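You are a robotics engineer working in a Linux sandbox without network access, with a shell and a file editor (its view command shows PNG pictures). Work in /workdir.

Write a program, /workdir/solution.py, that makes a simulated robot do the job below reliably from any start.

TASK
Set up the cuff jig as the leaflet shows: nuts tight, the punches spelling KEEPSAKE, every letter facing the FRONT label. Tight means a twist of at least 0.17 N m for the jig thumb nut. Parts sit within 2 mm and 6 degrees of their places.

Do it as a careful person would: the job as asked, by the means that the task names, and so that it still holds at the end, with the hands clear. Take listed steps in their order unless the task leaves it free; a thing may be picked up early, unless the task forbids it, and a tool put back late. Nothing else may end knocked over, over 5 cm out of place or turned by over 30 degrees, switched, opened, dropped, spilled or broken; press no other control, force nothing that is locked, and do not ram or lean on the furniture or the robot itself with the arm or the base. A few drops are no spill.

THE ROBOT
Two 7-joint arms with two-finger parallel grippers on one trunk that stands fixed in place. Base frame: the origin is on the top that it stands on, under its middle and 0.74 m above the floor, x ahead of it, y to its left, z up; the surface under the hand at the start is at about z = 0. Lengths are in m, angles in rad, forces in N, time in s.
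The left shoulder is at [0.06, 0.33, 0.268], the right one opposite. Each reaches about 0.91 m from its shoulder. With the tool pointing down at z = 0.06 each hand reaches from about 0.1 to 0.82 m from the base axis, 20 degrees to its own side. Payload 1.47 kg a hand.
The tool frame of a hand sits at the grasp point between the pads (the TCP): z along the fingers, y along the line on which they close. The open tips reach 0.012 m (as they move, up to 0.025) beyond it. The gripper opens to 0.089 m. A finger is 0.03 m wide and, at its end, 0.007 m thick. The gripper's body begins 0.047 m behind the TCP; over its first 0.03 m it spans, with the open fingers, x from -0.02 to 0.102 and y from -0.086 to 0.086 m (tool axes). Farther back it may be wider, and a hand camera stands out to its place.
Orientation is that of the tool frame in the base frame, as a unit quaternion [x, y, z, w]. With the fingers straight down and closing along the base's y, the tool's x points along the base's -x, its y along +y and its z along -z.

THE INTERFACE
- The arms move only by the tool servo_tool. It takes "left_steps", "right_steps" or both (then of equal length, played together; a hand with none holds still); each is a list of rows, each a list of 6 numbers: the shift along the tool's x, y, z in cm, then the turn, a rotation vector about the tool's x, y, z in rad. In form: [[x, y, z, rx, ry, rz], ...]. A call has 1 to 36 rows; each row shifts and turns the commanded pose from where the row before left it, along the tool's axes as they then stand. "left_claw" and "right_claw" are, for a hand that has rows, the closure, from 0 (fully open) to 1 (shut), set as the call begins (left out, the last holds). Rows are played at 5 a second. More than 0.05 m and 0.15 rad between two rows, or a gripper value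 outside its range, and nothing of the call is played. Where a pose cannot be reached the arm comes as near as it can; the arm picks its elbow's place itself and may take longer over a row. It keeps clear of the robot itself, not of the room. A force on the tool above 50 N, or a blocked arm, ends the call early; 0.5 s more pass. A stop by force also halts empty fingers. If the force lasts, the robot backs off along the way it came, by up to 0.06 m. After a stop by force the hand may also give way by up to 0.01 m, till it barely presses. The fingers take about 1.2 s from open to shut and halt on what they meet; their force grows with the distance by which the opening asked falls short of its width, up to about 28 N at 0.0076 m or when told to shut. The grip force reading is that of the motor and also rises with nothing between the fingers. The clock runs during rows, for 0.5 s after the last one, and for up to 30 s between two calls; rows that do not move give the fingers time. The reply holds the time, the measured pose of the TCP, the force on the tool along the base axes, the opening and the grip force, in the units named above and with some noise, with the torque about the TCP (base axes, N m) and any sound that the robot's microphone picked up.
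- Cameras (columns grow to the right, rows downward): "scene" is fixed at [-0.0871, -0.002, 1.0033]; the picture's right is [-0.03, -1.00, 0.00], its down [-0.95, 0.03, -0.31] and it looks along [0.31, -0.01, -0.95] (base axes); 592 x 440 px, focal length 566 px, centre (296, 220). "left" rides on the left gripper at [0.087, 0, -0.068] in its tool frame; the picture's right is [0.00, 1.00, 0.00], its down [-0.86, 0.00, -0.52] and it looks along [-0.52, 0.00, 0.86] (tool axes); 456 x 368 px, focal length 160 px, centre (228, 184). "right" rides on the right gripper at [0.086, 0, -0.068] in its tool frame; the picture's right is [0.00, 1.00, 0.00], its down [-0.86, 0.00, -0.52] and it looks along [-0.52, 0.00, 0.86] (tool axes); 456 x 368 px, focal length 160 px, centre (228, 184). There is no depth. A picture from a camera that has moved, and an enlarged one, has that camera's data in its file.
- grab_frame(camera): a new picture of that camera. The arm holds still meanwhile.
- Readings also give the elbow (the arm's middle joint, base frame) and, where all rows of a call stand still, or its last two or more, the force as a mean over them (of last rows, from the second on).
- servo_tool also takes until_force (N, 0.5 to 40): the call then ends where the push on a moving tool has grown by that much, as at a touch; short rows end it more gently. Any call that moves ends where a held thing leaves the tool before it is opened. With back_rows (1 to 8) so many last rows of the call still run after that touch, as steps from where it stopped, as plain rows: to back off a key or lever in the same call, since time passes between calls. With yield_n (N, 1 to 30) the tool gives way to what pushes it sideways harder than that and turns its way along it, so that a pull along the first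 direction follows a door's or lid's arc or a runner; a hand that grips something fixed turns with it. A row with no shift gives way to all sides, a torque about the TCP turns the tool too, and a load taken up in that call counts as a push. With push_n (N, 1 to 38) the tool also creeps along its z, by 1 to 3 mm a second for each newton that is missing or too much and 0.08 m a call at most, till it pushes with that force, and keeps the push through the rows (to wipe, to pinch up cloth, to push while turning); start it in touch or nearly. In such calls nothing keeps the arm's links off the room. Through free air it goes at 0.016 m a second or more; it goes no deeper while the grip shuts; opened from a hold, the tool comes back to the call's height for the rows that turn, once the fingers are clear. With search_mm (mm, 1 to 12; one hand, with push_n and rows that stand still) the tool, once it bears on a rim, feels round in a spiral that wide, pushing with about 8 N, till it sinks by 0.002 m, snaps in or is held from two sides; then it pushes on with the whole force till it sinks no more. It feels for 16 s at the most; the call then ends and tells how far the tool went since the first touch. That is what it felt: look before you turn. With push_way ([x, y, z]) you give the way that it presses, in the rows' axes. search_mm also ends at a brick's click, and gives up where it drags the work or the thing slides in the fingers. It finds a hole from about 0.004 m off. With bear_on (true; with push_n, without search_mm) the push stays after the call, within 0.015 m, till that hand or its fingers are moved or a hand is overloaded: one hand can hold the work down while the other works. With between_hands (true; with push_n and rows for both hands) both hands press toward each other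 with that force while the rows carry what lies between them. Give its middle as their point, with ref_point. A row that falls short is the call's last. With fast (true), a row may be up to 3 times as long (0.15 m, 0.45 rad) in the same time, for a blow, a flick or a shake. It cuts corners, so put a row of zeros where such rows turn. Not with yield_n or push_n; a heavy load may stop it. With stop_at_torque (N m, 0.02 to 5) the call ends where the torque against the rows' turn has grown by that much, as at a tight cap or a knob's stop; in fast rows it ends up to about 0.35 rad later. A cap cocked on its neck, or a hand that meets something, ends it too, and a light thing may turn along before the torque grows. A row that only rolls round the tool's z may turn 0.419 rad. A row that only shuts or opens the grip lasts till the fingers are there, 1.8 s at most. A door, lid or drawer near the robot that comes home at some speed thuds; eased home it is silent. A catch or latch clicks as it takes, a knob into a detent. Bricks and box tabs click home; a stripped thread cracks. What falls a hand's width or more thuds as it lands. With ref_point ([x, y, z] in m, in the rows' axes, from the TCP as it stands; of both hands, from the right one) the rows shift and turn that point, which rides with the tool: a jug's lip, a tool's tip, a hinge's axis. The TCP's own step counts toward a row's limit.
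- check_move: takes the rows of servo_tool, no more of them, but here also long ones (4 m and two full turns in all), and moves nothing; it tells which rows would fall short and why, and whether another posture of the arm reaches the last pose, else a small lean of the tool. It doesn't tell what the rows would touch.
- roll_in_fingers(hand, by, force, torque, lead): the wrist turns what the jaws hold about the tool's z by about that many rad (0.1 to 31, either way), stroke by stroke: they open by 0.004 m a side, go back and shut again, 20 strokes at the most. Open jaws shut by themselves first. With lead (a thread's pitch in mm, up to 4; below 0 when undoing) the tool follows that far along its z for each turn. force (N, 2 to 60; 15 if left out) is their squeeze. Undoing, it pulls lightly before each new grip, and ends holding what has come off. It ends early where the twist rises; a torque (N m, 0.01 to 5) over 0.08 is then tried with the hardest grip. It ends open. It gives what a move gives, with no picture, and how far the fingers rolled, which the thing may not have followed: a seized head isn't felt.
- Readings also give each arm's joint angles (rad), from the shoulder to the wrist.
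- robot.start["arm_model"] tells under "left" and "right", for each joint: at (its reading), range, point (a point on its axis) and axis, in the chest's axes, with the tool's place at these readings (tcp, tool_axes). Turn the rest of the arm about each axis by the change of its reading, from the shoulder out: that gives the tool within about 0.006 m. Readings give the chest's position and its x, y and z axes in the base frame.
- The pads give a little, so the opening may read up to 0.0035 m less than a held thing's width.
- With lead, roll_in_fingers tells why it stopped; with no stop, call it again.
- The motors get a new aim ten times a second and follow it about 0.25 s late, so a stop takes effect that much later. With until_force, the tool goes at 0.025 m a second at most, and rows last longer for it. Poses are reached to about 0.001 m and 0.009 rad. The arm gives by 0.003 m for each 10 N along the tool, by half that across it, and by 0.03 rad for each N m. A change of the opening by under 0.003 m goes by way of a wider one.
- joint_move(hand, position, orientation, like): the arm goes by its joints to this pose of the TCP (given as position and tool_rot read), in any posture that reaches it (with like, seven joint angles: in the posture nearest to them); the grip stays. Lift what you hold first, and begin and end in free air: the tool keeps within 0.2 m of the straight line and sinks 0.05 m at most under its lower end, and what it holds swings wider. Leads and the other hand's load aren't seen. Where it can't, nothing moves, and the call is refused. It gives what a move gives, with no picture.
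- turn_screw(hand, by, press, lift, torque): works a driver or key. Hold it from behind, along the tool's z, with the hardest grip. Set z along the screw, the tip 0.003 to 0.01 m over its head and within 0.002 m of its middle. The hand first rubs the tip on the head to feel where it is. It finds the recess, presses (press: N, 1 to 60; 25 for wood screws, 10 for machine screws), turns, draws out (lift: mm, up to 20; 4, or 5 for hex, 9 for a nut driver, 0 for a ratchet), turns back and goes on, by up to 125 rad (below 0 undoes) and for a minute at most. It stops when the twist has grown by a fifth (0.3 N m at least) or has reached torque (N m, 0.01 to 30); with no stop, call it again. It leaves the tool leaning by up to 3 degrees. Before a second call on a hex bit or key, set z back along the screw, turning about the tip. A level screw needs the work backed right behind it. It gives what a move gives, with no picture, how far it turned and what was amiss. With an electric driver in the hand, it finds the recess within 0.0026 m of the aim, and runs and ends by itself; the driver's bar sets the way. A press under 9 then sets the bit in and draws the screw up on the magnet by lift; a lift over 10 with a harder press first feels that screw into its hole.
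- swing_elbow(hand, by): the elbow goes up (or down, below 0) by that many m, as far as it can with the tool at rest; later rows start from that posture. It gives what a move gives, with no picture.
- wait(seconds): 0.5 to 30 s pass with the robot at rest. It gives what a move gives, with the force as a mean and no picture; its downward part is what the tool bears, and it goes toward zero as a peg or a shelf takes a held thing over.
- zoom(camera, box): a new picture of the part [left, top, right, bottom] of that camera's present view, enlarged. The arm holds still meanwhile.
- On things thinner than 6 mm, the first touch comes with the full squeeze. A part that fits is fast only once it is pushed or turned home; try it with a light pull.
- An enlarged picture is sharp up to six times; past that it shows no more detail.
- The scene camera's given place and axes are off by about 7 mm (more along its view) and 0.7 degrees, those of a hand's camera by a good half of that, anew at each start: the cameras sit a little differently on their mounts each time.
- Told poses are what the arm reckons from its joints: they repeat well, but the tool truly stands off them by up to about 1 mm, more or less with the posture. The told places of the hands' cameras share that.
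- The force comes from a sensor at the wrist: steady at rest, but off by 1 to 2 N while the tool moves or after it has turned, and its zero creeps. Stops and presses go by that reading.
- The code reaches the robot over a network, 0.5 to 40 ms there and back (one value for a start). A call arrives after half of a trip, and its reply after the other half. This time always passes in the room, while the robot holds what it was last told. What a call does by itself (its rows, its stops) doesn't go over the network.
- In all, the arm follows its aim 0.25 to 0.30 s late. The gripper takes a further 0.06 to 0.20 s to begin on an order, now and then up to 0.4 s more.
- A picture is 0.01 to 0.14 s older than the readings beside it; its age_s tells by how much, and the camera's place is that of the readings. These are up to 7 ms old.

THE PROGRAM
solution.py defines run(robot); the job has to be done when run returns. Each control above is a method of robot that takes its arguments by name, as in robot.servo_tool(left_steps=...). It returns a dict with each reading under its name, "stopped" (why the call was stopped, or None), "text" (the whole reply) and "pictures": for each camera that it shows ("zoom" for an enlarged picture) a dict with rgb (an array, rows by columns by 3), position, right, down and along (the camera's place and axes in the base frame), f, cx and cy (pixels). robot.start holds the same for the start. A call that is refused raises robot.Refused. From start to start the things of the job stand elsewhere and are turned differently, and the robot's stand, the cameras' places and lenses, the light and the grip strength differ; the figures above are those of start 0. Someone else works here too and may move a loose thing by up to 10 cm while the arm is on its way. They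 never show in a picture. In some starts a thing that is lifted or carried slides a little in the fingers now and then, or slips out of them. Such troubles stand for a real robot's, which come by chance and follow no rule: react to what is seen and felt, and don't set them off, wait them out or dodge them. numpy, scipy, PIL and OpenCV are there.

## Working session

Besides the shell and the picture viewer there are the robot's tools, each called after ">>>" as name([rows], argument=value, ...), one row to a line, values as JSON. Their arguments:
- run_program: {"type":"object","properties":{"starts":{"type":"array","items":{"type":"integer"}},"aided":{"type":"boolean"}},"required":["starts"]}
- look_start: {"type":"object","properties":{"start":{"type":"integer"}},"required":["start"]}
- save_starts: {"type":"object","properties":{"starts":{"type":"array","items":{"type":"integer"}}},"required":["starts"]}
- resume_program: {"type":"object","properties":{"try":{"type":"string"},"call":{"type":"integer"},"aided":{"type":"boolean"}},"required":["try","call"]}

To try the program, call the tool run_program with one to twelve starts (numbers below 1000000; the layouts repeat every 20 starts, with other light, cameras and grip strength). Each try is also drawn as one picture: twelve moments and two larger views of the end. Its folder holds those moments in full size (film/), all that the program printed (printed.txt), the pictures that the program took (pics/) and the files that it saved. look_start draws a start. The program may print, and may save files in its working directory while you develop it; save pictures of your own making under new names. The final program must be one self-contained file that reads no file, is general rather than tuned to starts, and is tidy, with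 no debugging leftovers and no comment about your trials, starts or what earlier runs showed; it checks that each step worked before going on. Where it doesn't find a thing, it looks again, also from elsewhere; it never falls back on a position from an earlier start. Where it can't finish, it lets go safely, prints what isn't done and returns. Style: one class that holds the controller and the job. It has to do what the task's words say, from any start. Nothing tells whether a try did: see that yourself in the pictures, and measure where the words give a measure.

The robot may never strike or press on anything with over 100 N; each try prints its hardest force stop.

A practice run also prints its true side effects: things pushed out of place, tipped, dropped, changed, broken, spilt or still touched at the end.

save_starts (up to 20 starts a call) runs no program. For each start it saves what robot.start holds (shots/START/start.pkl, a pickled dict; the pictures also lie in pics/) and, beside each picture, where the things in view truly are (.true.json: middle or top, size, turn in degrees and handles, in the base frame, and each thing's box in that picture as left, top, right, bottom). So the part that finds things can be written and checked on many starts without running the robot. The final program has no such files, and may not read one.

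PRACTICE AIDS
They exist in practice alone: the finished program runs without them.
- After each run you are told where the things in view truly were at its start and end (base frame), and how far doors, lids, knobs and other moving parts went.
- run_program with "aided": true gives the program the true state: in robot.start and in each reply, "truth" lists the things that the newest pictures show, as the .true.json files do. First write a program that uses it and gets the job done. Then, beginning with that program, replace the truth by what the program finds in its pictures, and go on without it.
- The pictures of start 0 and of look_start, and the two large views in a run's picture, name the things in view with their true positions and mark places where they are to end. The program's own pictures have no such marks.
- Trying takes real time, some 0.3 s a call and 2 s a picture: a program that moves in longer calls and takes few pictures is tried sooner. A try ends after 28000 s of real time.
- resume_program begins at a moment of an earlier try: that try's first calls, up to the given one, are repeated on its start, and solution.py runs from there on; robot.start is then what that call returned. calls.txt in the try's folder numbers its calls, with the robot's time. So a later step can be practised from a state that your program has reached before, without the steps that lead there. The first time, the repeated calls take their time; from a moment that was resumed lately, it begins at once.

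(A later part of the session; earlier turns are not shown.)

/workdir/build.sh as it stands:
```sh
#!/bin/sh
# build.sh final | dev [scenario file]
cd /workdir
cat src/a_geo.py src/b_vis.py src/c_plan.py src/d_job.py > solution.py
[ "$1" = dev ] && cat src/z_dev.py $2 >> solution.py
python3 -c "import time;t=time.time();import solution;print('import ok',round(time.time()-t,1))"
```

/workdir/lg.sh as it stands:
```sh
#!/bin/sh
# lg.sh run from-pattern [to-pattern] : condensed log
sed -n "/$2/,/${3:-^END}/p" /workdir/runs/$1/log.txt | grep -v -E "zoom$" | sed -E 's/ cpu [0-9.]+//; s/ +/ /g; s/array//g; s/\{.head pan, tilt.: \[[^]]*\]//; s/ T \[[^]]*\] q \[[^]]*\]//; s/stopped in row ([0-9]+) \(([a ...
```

```bash
cd /workdir && sed -n 460,870p src/d_job.py
```

```text
                    unread.append(stand)
            if not unread:
                return
            stands = unread

    def survey(self):
        """With the jig found, balance the colours on the grey mat round it, and find everything else."""
        self.floor = self.jig.pose[2, 3]
        ring = placed(self.jig.pose, loop(square(0, 125, 50, 0))[:, :3])
        shot = self.photograph(ring)
        mat = np.median(shot.rgb[cell(shot, project(shot, ring[in_sight(shot, ring, self.scene())]))], 0)
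        self.grey = mat / mat.mean()
        self.find_front()
        shots = next(self.overviews(), [])
        self.map_table(shots)
        self.locate(self.rack, shots)
        self.read_rack()
        for part in (self.bar, *self.nuts, self.blank):
            self.locate(part, shots)

    # ------------------------------------------------------------ planning

    def destinations(self, part):
        """(base, poses in its frame) that a part may be taken to: its seat, else places to regrasp it."""
        yield part.base, part.seat @ part.shape.alike
        heights = self.relief(3, part)
        if part.shape is PUNCH:
            mouths = (self.rack.pose @ RACK_STANDS)[:, :3, 3]
            empty = RACK_STANDS[heights[map_cell(mouths)] < self.floor + 26]
            yield self.rack, (empty[:, None] @ QUARTER_TURNS).reshape(-1, 4, 4)
        room = self.free_mat(heights)
        spots = frame(np.pad(np.argwhere(room[::8, ::8] > 25) * 8 + MAP_CORNER, ((0, 0), (0, 1))))
        places = spots[:, None] @ yawed(np.arange(0, 360, 45))
        for stances in part.shape.stances:
            body = placed(stances[0], part.shape.points)
            spare = room[map_cell(placed(places, body[::7]))].min(2)
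            best = distinct(spots, spare.max(1), 4, 70, 360)
            poses = places[best][spare[best] > 8, None] @ raised(stances, self.floor - body[:, 2].min())
            yield None, poses.reshape(-1, 4, 4)

    def free_mat(self, heights):
        """Map of how far the bare, empty mat reaches round each place."""
        return np.minimum(self.room, cv2.distanceTransform(np.uint8(heights < self.floor + 1.5), cv2.DIST_L2, 3))

    def grasp_judge(self, part, gap):
        """A function that prices the risk of a grasp on the part at a pose: infinite if it is not possible."""
        tight, easy, wide = self.relief(int(gap > 3), part), self.relief(3, part), self.relief(7, part, 76)

        def price(pose, grasp, width):
            tool, top = pose @ grasp, placed(pose, corners_of(part.shape.bounds))[:, 2].max()
            fingers, body = hand_skin(width + 3 * (part.shape is BLANK), gap)
            way = np.array([backed(tool, distance) for distance in (0, 12, 30)])
            if headroom(tight, way, fingers) < -1.6 or headroom(wide, way, body) < 3:
                return np.inf
            spare = min(self.posture(tool)[1], self.posture(raised(tool, 80 + max(top - tool[2, 3], 0)))[1])
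            if spare < 0.05 or placed(tool, body)[:, 0].max() > self.wall:
                return np.inf
            failures = sum(np.all(np.less(apart(tool, other), (12, 20))) for other in self.blocked_poses)
            return (headroom(easy, way, fingers) < 0) + 8 * max(0, 0.2 - spare) + 4 * failures ** 2
        return price

    def plan(self, part, gap, held=None):
        """The cheapest grasp and destination for a part, or None; a held grasp is kept to set it aside."""
        shape, price = part.shape, self.grasp_judge(part, gap)
        grasps, widths = (held.grasp[None], [held.width]) if held else (shape.grasps, shape.widths)
        first_cost = np.zeros(1) if held else shape.costs + leaning(part.pose @ grasps)
        pick_price = cache(lambda index: 0 if held else price(part.pose, grasps[index], widths[index]))
        usable, holders = np.flatnonzero(np.isfinite(first_cost)), []
        for base, places in self.destinations(part):
            goals = base.pose @ places if base else places
            holders += list(goals) if base else []
            if (held or part.unread) and base is part.base or not len(goals):
                continue
            dead_end = dead_end_test(shape, price, holders)
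            penalty = np.inf if not (base or held) and dead_end(part.pose) else 5
            onward_price = cache(lambda goal: penalty if dead_end(goals[goal]) else 0)
            costs = np.array([first_cost[usable] + leaning(goal @ grasps[usable]) for goal in goals])
            best, least = None, 30.0
            for goal, index in zip(*np.unravel_index(np.argsort(costs, axis=None), costs.shape)):
                cost, index = costs[goal, index], usable[index]
                if cost >= least:
                    break
                cost += pick_price(index)
                if cost < least:
                    cost += price(goals[goal], grasps[index], widths[index])
                if cost < least and not base:
                    cost += onward_price(goal)
                if cost < least:
                    view = placed(raised(goals[goal], shape.entry + 4), corners_of(shape.bounds))
                    eye = (raised(goals[goal], shape.entry) @ grasps[index] @ MOUNT)[:3, 3]
                    cost += 3 * screened(view, eye, self.scene(part)).mean()
                if cost < least:
                    best = Record(grasp=grasps[index], width=widths[index], gap=gap, base=base, place=places[goal])
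                    least = cost
            if best:
                return best
        return None

    def plan_drag(self, part):
        """A tool pose with shut fingers behind or on a lying part and a shift that brings it into the open, or None."""
        if part.pose[2, 3] > self.floor + 24:
            return None
        points, price = placed(part.pose, part.shape.points), self.grasp_judge(part, 0)
        maps = [self.relief(margin, part) for margin in (0, 8, 16, 24)]

        def crowding(heading):
            shift = 35 * yawed(heading)[:3, 0]
            way = [(maps[0], points + share * shift) for share in (0.25, 0.5, 0.75, 1)]
            end = [(heights, points + shift) for heights in maps]
            return (10 * sum(np.mean(heights[map_cell(at)] > at[:, 2] + 3) for heights, at in way)
                    + sum(np.mean(abs(heights[map_cell(at)] - self.floor) > 3) for heights, at in end))

        own, yaws = self.ground.copy(), turn_of(self.jig.pose)[2] + np.arange(0, 360, 15)
        np.maximum.at(own, map_cell(points), points[:, 2])
        own = cv2.dilate(own, np.ones((3, 3)))
        # A nut tips over under the finger tips, so it can only be pushed.
        count = 0 if part.shape is NUT else 25
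        on_top = points[distinct(frame(points), -norm(points - part.pose[:3, 3], axis=1), count, 8, 360)]
        for heading in sorted(yaws, key=crowding)[:6]:
            course = frame(part.pose[:3, 3], UP * heading)
            rear, shift = placed(inv(course), points)[:, 0].min() - 16, 35 * course[:3, 0]
            behind = placed(course, [(rear, aside, 0) for aside in sorted(range(-8, 9), key=abs)])
            stages = frame(np.outer([0, 0.5, 1], shift)) @ part.pose
            for spot, yaw in chain(product(behind, (heading - 90, heading + 90)), product(on_top, yaws)):
                tool = downward(spot, yaw)
                tool = raised(tool, -headroom(own, tool, hand_skin(0, 0)[0]))
                if all(price(pose, inv(part.pose) @ tool, 0) < 4 for pose in stages):
                    return tool, shift
        return None

    # ------------------------------------------------------------ handling

    def holds(self, plan):
        return abs(self.opening - plan.width + 1) < 3.5

    def approach(self, tool, opening):
        """Bring the hand a little above a pose, with the fingers at an opening; True if it got there."""
        above = backed(tool, 32)
        if not self.travel(above):
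            return False
        self.grip(opening)
        return self.ease(above) and apart(self.tool, above)[0] < 4

    def let_go(self, plan):
        self.grip(plan.width + 2 * plan.gap)
        self.load = self.load[:0]
        self.servo([backed(self.tool, 35)], pace=15)

    def drag(self, tool, shift):
        """Slide a part that can't be gripped where it lies into the open with the finger tips."""
        self.blocked_poses.append(tool)
        if self.approach(tool, 0):
            self.settle(raised(tool, 24))
            if not self.servo([raised(tool, -5)], pace=4, until_force=4) and apart(self.tool, tool)[0] < 4:
                self.servo([frame(shift) @ self.tool], pace=3, push_n=6)
            self.servo([raised(self.tool, 35)], pace=15)

    def pick(self, part, plan):
        """Grip a part, after a last look at it from close by; True if it is in the fingers."""
        tool = part.pose @ plan.grasp
        if not self.approach(tool, plan.width + 2 * plan.gap):
            self.blocked_poses.append(tool)
            return False
        pose = self.track(part, self.close_ups(part.shape, [part.pose]))
        if pose is None:
            return False
        if part.shape is BAR and chamfer_evidence(pose, [self.photograph(pose[None, :3, 3], 20)]) < -20:
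            part.pose = pose @ frame(turn=[180, 0, 0])
            return False
        part.pose, tool = pose, raised(pose @ plan.grasp, -1.5 * (part.shape is BLANK))
        self.settle(backed(tool, 24), plan.gap / 4)
        touched = not self.servo([tool], pace=4, until_force=4)
        if apart(self.tool, tool)[0] < 4.5:
            # A flat blank is only caught if the finger tips stay pressed on what it lies on.
            press = {"push_n": 5} if part.shape is BLANK and (touched or pose[2, 3] < self.floor + 4) else {}
            if press:
                self.servo([self.tool] * 5, **press)
            plan.grasp = inv(pose) @ raised(tool, self.tool[2, 3] - tool[2, 3])
            self.servo([self.tool] * 4, 0, **press)
            if self.holds(plan):
                return True
        self.blocked_poses.append(tool)
        self.let_go(plan)
        return False

    def carry(self, part, plan):
        """Bring a held part over its destination."""
        self.load = placed(inv(plan.grasp), part.shape.points)
        goal = target(plan) @ plan.grasp
        over = raised(goal, part.shape.entry + 14)
        if self.holds(plan) and self.servo(self.route(goal, 14)[::3], pace=20) and self.tool[2, 3] > over[2, 3]:
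            self.ease(over)

    def sight(self, part, plan):
        """The grasp as the part now sits in the fingers, and the pose of its destination if that is seen."""
        shape, place = part.shape, target(plan)
        shots = self.close_ups(shape, [self.tool @ inv(plan.grasp), raised(place, shape.entry / 2)])
        tool = shots[0].tool
        pose = fit_held(part, tool @ inv(plan.grasp), shots, self.scene())
        if max(apart(pose, tool @ inv(plan.grasp))) > 2.5:
            plan.grasp = inv(pose) @ tool
        if plan.base:
            base = self.track(plan.base, shots, [(shape, pose)])
            place = None if base is None else base @ plan.place
        return inv(pose) @ tool, place

    def lower(self, goal, shape):
        """Feel the way down to a goal; returns how far above it the tool was stopped."""
        gap = self.tool[2, 3] - goal[2, 3]
        for _ in range(4):
            self.servo([raised(self.tool, -gap - 2)], pace=1 + shape.entry / 15, until_force=4)
            before, gap = gap, self.tool[2, 3] - goal[2, 3]
            if gap < shape.short or gap > min(shape.entry - 2, before - 2):
                break
        if (shape is NUT or shape is BAR) and shape.short <= gap < shape.entry + 2:
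            self.servo([self.tool] * 2, push_n=6, search_mm=3, push_way=(-self.tool[2, :3]).tolist())
        return self.tool[2, 3] - goal[2, 3]

    def put(self, part, plan):
        """Take a held part to its destination and set it down; returns its pose if it went all the way."""
        shape, may_check, jammed = part.shape, bool(plan.base), False
        self.carry(part, plan)
        for _ in range(9):
            if not self.holds(plan):
                break
            grasp, place = self.sight(part, plan)
            if may_check and (place is None or jammed):
                self.locate(plan.base.base or plan.base)
                self.carry(part, plan)
                may_check = False
                continue
            if self.grasp_judge(part, 2)(target(plan), plan.grasp, plan.width) == np.inf:
                break
            place = target(plan) if place is None else place
            goal = place @ grasp
            hover = raised(goal, shape.entry + 4 if plan.base else 6)
            far = apart(self.tool, hover)[0] > 3
            self.settle(hover, 1.0 if far or shape is PUNCH else 0.4)
            if not far and self.holds(plan):
                jammed = self.lower(goal, shape) >= shape.short
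                if not jammed:
                    return place
                self.servo([hover], pace=10)
        return None

    def lay_down(self):
        """Lower whatever is held onto the freest part of the mat."""
        room = self.free_mat(self.relief(3))
        goal = self.tool
        goal[:2, 3] = np.unravel_index(room.argmax(), room.shape) + MAP_CORNER
        if room.any():
            self.servo(self.route(goal, 20)[::3], pace=20)
        self.servo([raised(self.tool, -self.tool[2, 3])], pace=4, until_force=4)

    def move(self, part, plan):
        """Take a part to its destination, or else set it aside; True if it was set down, not lost."""
        in_hole = part.shape is PUNCH and abs(part.pose[2, 2]) > 0.96
        lift = 28 * part.pose[:3, 2] * np.sign(part.pose[2, 2]) if in_hole else 8 * UP
        self.servo([frame(lift) @ self.tool], pace=10)
        part.pose = None
        place = self.put(part, plan)
        if place is None and self.holds(plan):
            aside = self.plan(part, plan.gap, plan)
            place, plan = aside and self.put(part, aside), aside or plan
        if place is None and self.holds(plan):
            self.lay_down()
        lost = self.tool @ inv(plan.grasp)
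        part.pose = raised(lost, self.floor + 20 - lost[2, 3]) if place is None else place
        self.let_go(plan)
        return place is not None

    def seated(self, part):
        """Whether the part's last seen pose is its seat, where studs, stops or a slot leave it hardly any play."""
        off = inv(part.base.pose @ part.seat) @ part.pose
        aside, height, turn = norm(off[:2, 3]), off[2, 3], apart(off, part.shape.alike)[1].min()
        if part.shape is NUT:
            return aside < 2.5 and -9 < height < 3 and off[2, 2] > 0.99
        if part.shape is PUNCH:
            return aside < 3 and -4 < height < 2.5 and turn < 15
        return aside < 2.2 and -4 < height + abs(off[2, 0]) * part.shape.bounds[0, 1] < 1.8 and turn < 6

    def check_seat(self, part):
        """Note whether a part is mounted; a punch's slot then tells its pose better than pictures do."""
        part.mounted = self.seated(part)
        if part.mounted and part.shape is PUNCH:
            part.pose = part.base.pose @ part.seat

    def fetch(self, part):
        """Move a part once, with the right arm if that can get at it; False if it was lost on the way."""
        for hand in ("right", "left"):
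            self.use(hand)
            plan = self.plan(part, 4.5) or self.plan(part, 2)
            if plan:
                return not self.pick(part, plan) or self.move(part, plan)
            pull = self.plan_drag(part)
            if pull:
                self.drag(*pull)
                return True
        raise RuntimeError(f"the {part.name} lies where the hands can't get at it")

    def glimpsed(self, punch):
        """Whether a picture from where the hand is shows a punch and its letter at the expected pose."""
        shots = self.close_ups(PUNCH, [punch.pose])
        pose = self.track(punch, shots)
        return pose is not None and lettering(pose, shots, self.scene(punch))[punch.letter][1] > 0.7

    def mount(self, part):
        """Make one move that brings a part towards its seat, and see what came of it."""
        if part.pose is None:
            self.locate(part)
        kept = self.fetch(part)
        if not (part.shape is PUNCH and self.seated(part) and self.glimpsed(part)):
            self.grip(89)
            self.locate(self.rack if self.racked(part) else self.jig)
            self.locate(part)
            if not kept:
                self.review()
        self.check_seat(part)

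    def wrench(self, nut, jig):
        """Tool pose on the axis of a nut's stud, with the pads round the nut's rim."""
        stud = (jig @ nut.seat)[:3, 3]
        return downward([*stud[:2], nut.pose[2, 3] - 3 + fingertip(24)], self.bearing(stud) - 180)

    def screw(self, tool):
        """Roll the nut under the tool down its 1 mm thread until the twist is reached; True if it was."""
        self.settle(raised(tool, 14))
        self.servo([tool], pace=3, until_force=5)
        lowest = placed(self.bar.pose, BAR.points)[:, 2].max() + fingertip(24) + 3.5
        for _ in range(5):
            if apart(self.tool, tool)[0] > 4:
                break
            self.state = self.robot.roll_in_fingers(hand=self.hand, by=31, lead=1.0, torque=TWIST)
            if "torque" in (self.state["stopped"] or ""):
                return True
            tool[:3, :3] = downward(UP, np.degrees(np.arctan2(-self.tool[0, 1], self.tool[1, 1])))[:3, :3]
            tool[2, 3] = max(tool[2, 3] - self.state["fingers rolled"] / (2 * np.pi), lowest)
            self.settle(tool, 1.2)
        return False

    def tighten(self, nut):
        """Run a nut down and tighten it, with an arm that has room to turn there."""
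        self.use("right" if norm((nut.pose[:3, 3] - self.shoulders["right"])[:2]) > 222 else "left")
        if self.approach(self.wrench(nut, self.jig.pose), 36):
            jig = self.track(self.jig, [self.photograph(nut.pose[None, :3, 3], 50)])
            if jig is not None:
                nut.tight = self.screw(self.wrench(nut, jig))
                self.grip(36)
                self.servo([raised(self.tool, 35)], pace=15)
        self.grip(89)
        nut.mounted = False
        self.review()
        on_top = self.jig.pose @ nut.seat
        nut.pose = raised(on_top, -6 * nut.tight)
        self.locate(nut)
        self.check_seat(nut)
        nut.tight = nut.tight and nut.mounted and nut.pose[2, 3] < on_top[2, 3] - 3.5

    def loose_parts(self):
        """The mounted parts that could still leave their seats."""
        covers = {self.blank.name: [self.bar], self.bar.name: self.nuts}
        return [part for part in self.assembly(self.jig)[1:] if not part.tight
                and all(apart(cover.pose, self.jig.pose @ cover.seat)[0] > 40 for cover in covers.get(part.name, ()))]

    def review(self):
        """Look at the jig again, and at whether the parts on it are still in their seats."""
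        self.grip(89)
        self.locate(self.jig)
        parts, poses = self.loose_parts(), [self.jig.pose, raised(self.jig.pose, 35)]
        shots = [shot for _ in self.views(poses[1][:3, 3]) for shot in self.close_ups(JIG, poses)] if parts else []
        for part in parts:
            pose = self.recognise(part, [part.pose], shots)
            part.pose = part.pose if pose is None else pose
            if pose is None or not self.seated(part):
                self.locate(part)
            self.check_seat(part)

    # ------------------------------------------------------------ the job

    def open_steps(self):
        """(action, part) for all that is still to do, in the leaflet's order."""
        return ([(self.mount, part) for part in (self.blank, self.bar, *self.nuts) if not part.mounted]
                + [(self.tighten, nut) for nut in self.nuts if not nut.tight]
                + [(self.mount, punch) for punch in self.punches if not punch.mounted])

    def run(self):
        try:
            self.use("right")
            self.survey()
            self.work()
        except (RuntimeError, self.robot.Refused) as trouble:
            print(f"Stopped: {trouble}. Not done:",
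                  ", ".join(f"{action.__name__} {part.name}" for action, part in self.open_steps()))
            if len(self.load):
                self.lay_down()
                self.grip(self.opening + 10)
        self.withdraw()

    def work(self):
        while self.open_steps():
            action, part = self.open_steps()[0]
            part.tries += 1
            if part.tries > 20:
                raise RuntimeError(f"too many tries with the {part.name}")
            action(part)
            if not self.open_steps():
                self.review()


def run(robot):
    CuffJigJob(robot).run()
```

```bash
cd /workdir && cat src/c_plan.py; ./lg.sh 041_start110 'pick left' | cut -c1-190 | head -3; grep -n "NUT\b" src/a_geo.py
```

```text
# ---------------------------------------------------------------- grasps and room

def pads(depths, offsets, pitches=range(0, 360, 15)):
    """Ways to lay the pads on a spot: their pitch, how far the tips pass it, how far off their middle it is."""
    return {(pitch, depth, offset): depths[depth] + offsets[offset]
            for pitch, depth, offset in product(pitches, depths, offsets)}


def handling(shape, closings, spots, ways, **traits):
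    """Give a shape its traits and its grasps, which are tool poses in its frame.

    A grasp combines a closing (turn of the closing axis from y, width), a spot and a way to lay
    the pads on it.  Spots and ways are dictionaries of their costs.
    """
    rows = np.array([[*turn, *spot, pitch, -offset, 0, depth - fingertip(width), width, spots[spot] + cost]
                     for (turn, width), spot, ((pitch, depth, offset), cost) in product(closings, spots, ways.items())])
    poses = frame(rows[:, 3:6], rows[:, :3]) @ frame(turn=np.outer(rows[:, 6], [0, 1, 0])) @ frame(rows[:, 7:10])
    hull = np.vstack([line(a, b, 8)[:, :3] for a, b in edges_of(shape.bounds)])
    sound = distance_to(hand_boxes(30)[6:], placed(inv(poses), hull)).min(1) > 6
    # Held far from its middle, a part pivots under its weight unless the pads lie square on it.
    sound &= (abs(rows[:, 3]) <= 40) | (rows[:, 6] % 90 == 0)
    vars(shape).update(traits, grasps=poses[sound], widths=rows[sound, 10], costs=rows[sound, 11])


def turns(*vectors):
    return frame(turn=vectors)


ON_RIM = frame(turn=[90, 0, 0]) @ yawed(np.arange(0, 360, 30))

# entry: how deep a part goes into its seat; short: how far above it the part may be let go;
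# alike: turns that change nothing; mistakes: poses that pictures confuse; stances: ways to
# stand it on the mat, the most useful first.
handling(BLANK, [(UP * yaw, 16) for yaw in (0, 180)],
         {(x, 0, 0): abs(x) / 20 for x in (0, -20, 20, -40, 40)},
         pads({7: 0, 4.5: 0.3}, {0: 0}) | pads({1: 3}, {-15: 0, 15: 0}, (150, 160, 200, 210)),
         entry=4.0, short=1.3, alike=yawed([0, 180]), mistakes=frame([[0, 0, -2], [0, 0, 2]]),
         stances=[turns([0, 0, 0])])
handling(BAR, [(UP * yaw, 26) for yaw in (0, 180)] + [((90 * s, 0, 0), 20) for s in SIDES],
         {(x, 0, 0): abs(x) / 20 for x in range(-80, 81, 20)}, pads({5: 0, 1: 0.7, -3: 2}, {0: 0}),
         entry=33.0, short=2.5, alike=yawed([0, 180]), mistakes=turns([90, 0, 0]),
         stances=[turns([0, 0, 0]), turns([0, 90, 0], [0, -90, 0]), turns([180, 0, 0], [90, 0, 0], [-90, 0, 0])])
handling(NUT, [(UP * yaw, 23.4) for yaw in range(0, 360, 15)],
         {(0, 0, 2.5): 0}, pads({6: 0, 3: 0.5, 0: 1.5}, {0: 0, -6: 0.5, 6: 0.5, -11: 1.5, 11: 1.5}),
         entry=7.0, short=3.0, alike=yawed(np.arange(0, 360, 30)), mistakes=frame([[0, 0, 5]], [180, 0, 0]),
         stances=[turns([0, 0, 0]), np.vstack([ON_RIM, raised(ON_RIM, 7)]), turns([180, 0, 0])])
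handling(PUNCH, [(UP * yaw, 10) for yaw in range(0, 360, 90)],
         {(0, 0, 25): 0, (0, 0, 10): 0.6, (0, 0, -5): 1.5},
         pads({10: 0, 4: 0.5, 0.5: 1, -2: 2.5}, {0: 0, -10: 0.3, 10: 0.3}),
         entry=25.0, short=6.0, alike=yawed([0]), mistakes=frame([[0, 0, 8.2]], [180, 0, 0]),
         stances=[frame(turn=[90, 0, 0]) @ QUARTER_TURNS])

MAP_CORNER, MAP_SIZE = np.array([-100, -850]), np.array([1000, 1600])


def map_cell(points):
    """Indices into a map of the table, which has cells of 1 mm."""
    index = (np.rint(points[..., :2]).astype(int) - MAP_CORNER).clip(0, MAP_SIZE - 1)
    return index[..., 0], index[..., 1]


def headroom(heights, poses, points):
    """How far the points, given in the poses' frames, stay above a height map."""
    where = placed(poses, points)
    return (where[..., 2] - heights[map_cell(where)]).min()


@cache
def hand_skin(width, gap):
    """Points on the fingers, from shut on a part to a gap beside it, and on the rest of the hand."""
    shut, opened = hand_boxes(width), hand_boxes(min(width + 2 * gap, 89))
    boxes = np.stack([np.minimum(shut, opened)[..., 0], np.maximum(shut, opened)[..., 1]], -1)
    slim = 4 if width else 6
    return np.vstack([skin(box, 4) for box in boxes[:slim]]), np.vstack([skin(box, 12) for box in boxes[slim:]])


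def leaning(tools):
    """The cost of each tool pose's lean: infinite if it is too much or puts the hand into the table."""
    corners = np.vstack([corners_of(box) for box in hand_boxes(70)[6:]] + [square(0, 16, 5, fingertip(70))])
    tilt = np.degrees(np.arccos(-tools[..., 2, 2].clip(-1, 1)))
    bottom = (tools[..., 2, :3] @ corners.T).min(-1) + tools[..., 2, 3]
    return np.where((tilt < 80) & (bottom > 0) & (abs(tools[..., 2, 1]) < 0.72), (tilt / 25) ** 2, np.inf)


def dead_end_test(shape, price, holders):
    """A test of a pose: the grasps that would take the part from there to any of the holders have no room."""
    def possible(pose, index):
        return price(pose, shape.grasps[index], shape.widths[index]) < np.inf

    @cache
    def suits_holder(index):
        return any(possible(holder, index) for holder in holders)

    def test(pose):
        costs = shape.costs + leaning(pose @ shape.grasps) + leaning(holders[0] @ shape.grasps)
        likely = np.flatnonzero(costs < costs.min() + 4)
        return len(likely) > 0 and not any(suits_holder(index) and possible(pose, index) for index in likely)
    return test


def backed(tool, distance):
    """The tool drawn upward in the plane of its pads."""
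    return frame(distance * unit(UP - tool[2, 1] * tool[:3, 1])) @ tool


def levelled(pose, axes, limit=6):
    """The pose with those of its axes that are nearly level made level."""
    for axis in axes:
        slope = np.degrees(np.arcsin(pose[2, axis].clip(-1, 1)))
        if abs(slope) < limit:
            pose = nudged(pose, np.r_[0, 0, 0, slope * unit(np.cross(UP, pose[:3, axis]))], np.eye(3))
    return pose


def target(plan):
    """Where a plan takes its part."""
    return plan.base.pose @ plan.place if plan.base else plan.place


def make_thing(name, shape, base=None, seat=(0, 0, 0), letter=None):
    """A thing of the job; a part has its seat on a base."""
    return Record(name=name, shape=shape, base=base, seat=frame(seat), letter=letter,
                  pose=None, unread=False, mounted=False, tight=False, tries=0)


 pick left nut -> True 
 . 8 servo r t 340.1 [ 240.3 -289.1 158.5 -175.7 -15.2 -0.1] w 24.0 F [-0.5, -0.2, -0.9] 
 . 9 joint r t 342.1 [206.9 5. 149.3 -89.7 -0.2 -0. ] w 24.0 F [-1.0, 0.5, -0.3] 
164:NUT = make_shape("brass", rounds=[(0, 11.75, -2, 7), (0, 7, -7, -2)],
```

```bash
cd /workdir && ./lg.sh 040_start110 'locate left' | grep -v -E '^ \. ' | cut -c1-150 | head -50
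```

```text
>> locate left nut call 18
 recognise left nut -> [207.1 8.9 14.4 0. -0. 128. ] [0.96, 0.8, 0.72, 0.51] ERR [ 0.1 -1.1 -0.6] tilt 0/0.0
>> mount left nut call 24
 plan left nut -> None 
 plan left nut -> None 
 plan_drag left nut -> [2] 
 drag [202.3 3.9 45.7 127.4 127.2 -0. ] -> None 
>> locate jig call 31
 recognise jig -> [ 199.9 -120.5 7.6 -0. -0. -90.1] [0.66, 0.66] ERR [-0.1 -0.5 -0.9] tilt 0/0.0
>> locate left nut call 38
 recognise left nut -> [204.4 9.6 14.4 0. -0. 12.4] [0.97, 0.96, 0.95, 0.49] ERR [ 0.4 -0.4 -0.6] tilt 0/0.0
 seated left nut -> False [-38. 4.2 -60.2 0. 0. 102.5]
>> mount left nut call 44
 plan left nut -> None 
 plan left nut -> None 
 plan_drag left nut -> [2] 
 drag [ 208.6 4. 45.6 -127.2 127.4 0. ] -> None 
>> locate jig call 51
 recognise jig -> [ 200.1 -120.4 7.6 -0. 0. -90.1] [0.65, 0.65] ERR [ 0.1 -0.4 -0.9] tilt 0/0.0
>> locate left nut call 58
 recognise left nut -> [210.5 9.5 18. 70.4 -0.7 164.6] [0.94, 0.95, 0.51] ERR [ 0.5 -0.5 0. ] tilt 46/46.3
 seated left nut -> False [-38. 10.1 -56.6 -36.6 -36. -85.5]
>> mount left nut call 64
 plan left nut -> None 
 plan left nut -> None 
 plan_drag left nut -> [2] 
 drag [210.2 9.5 55.6 127.4 127.2 -0. ] -> None 
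>> locate jig call 71
 recognise jig -> None 
 recognise jig -> [ 191.6 -119.6 7.6 -0. -0. -85.5] [0.71, 0.71, 0.62] ERR [ 0.6 -0.6 -0.9] tilt 0/0.0
>> locate left nut call 90
 recognise left nut -> [ 202.3 9. 14.5 -0. -0. -117.6] [0.96, 0.5] ERR [ 0.3 -1. -0.5] tilt 0/0.0
 seated left nut -> False [-35.4 20.7 -60.1 -0. 0. -32.1]
>> mount left nut call 96
 plan left nut -> None 
 plan left nut -> None 
 plan_drag left nut -> None 
 calibrate -> None [0.73, 0.25, 0.48, 0.74, 0.73, 0.51, 0.52, 0.27, 0.74, 0.27, 0.72, 0.26, 0.5, 0.49] [-2.9 -0.4 6.6] ERR [-0.2 -0.4 -0.5] tilt 0/0.0
 plan left nut -> None 
 plan left nut -> None 
 plan_drag left nut -> None 
Traceback (most recent call last):
 File "solution.py", line 1764, in run
 try: scenario(job)
 ~~~~~~~~^^^^^
 File "solution.py", line 1785, in scenario
 if not nut.mounted: job.mount(nut)
 ~~~~~~~~~^^^^^
 File "solution.py", line 1732, in g
 out = f(self, *a, **k)
```

```bash
cd /workdir && mkdir -p src_v8 && cp src/*.py src_v8/ && cp src_v7/*.py src/ && ./build.sh final && cp solution.py sol_042.py && wc -l solution.py && awk 'length>120' solution.py | head; grep -n -E "print\(|open\(|pickle|truth|import " solution.py; python3 -m pyflakes solution.py 2>&1 | head; grep -n "#" solution.py | cut -c1-170
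```

```text
import ok 1.6
1671 solution.py
6:from functools import cache
7:from itertools import chain, combinations, islice, product
8:from types import SimpleNamespace as Record
10:import cv2
11:import numpy as np
12:from numpy.linalg import inv, norm
13:from scipy.optimize import least_squares
14:from scipy.spatial.transform import Rotation
1652:            print(f"Stopped: {trouble}. Not done:",
python3.13: No module named pyflakes
17:TWIST = 0.25  # N m, safely over the 0.17 N m that counts as tight
19:UPRIGHT = 0.85  # least upward part of the axis of a punch that may stand in a hole
23:# ---------------------------------------------------------------- poses
82:# ---------------------------------------------------------------- shapes
145:# The jig's x runs along the word, its y away from the FRONT label, its z up from its foot.
197:# The camera's nominal place in the tool frame; its axes are right, down and along the view.
237:# ---------------------------------------------------------------- pictures
685:# ---------------------------------------------------------------- grasps and room
704:    # Held far from its middle, a part pivots under its weight unless the pads lie square on it.
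715:# entry: how deep a part goes into its seat; short: how far above it the part may be let go;
716:# alike: turns that change nothing; mistakes: poses that pictures confuse; stances: ways to
717:# stand it on the mat, the most useful first.
830:    # ------------------------------------------------------------ arm
967:    # ------------------------------------------------------------ what is known of the table
1004:    # ------------------------------------------------------------ looking
1016:        # The picture's axes tell the tool's turn more finely than the arm's reading does.
1288:    # ------------------------------------------------------------ planning
1392:    # ------------------------------------------------------------ handling
1434:            # A flat blank is only caught if the finger tips stay pressed on what it lies on.
1638:    # ------------------------------------------------------------ the job
```

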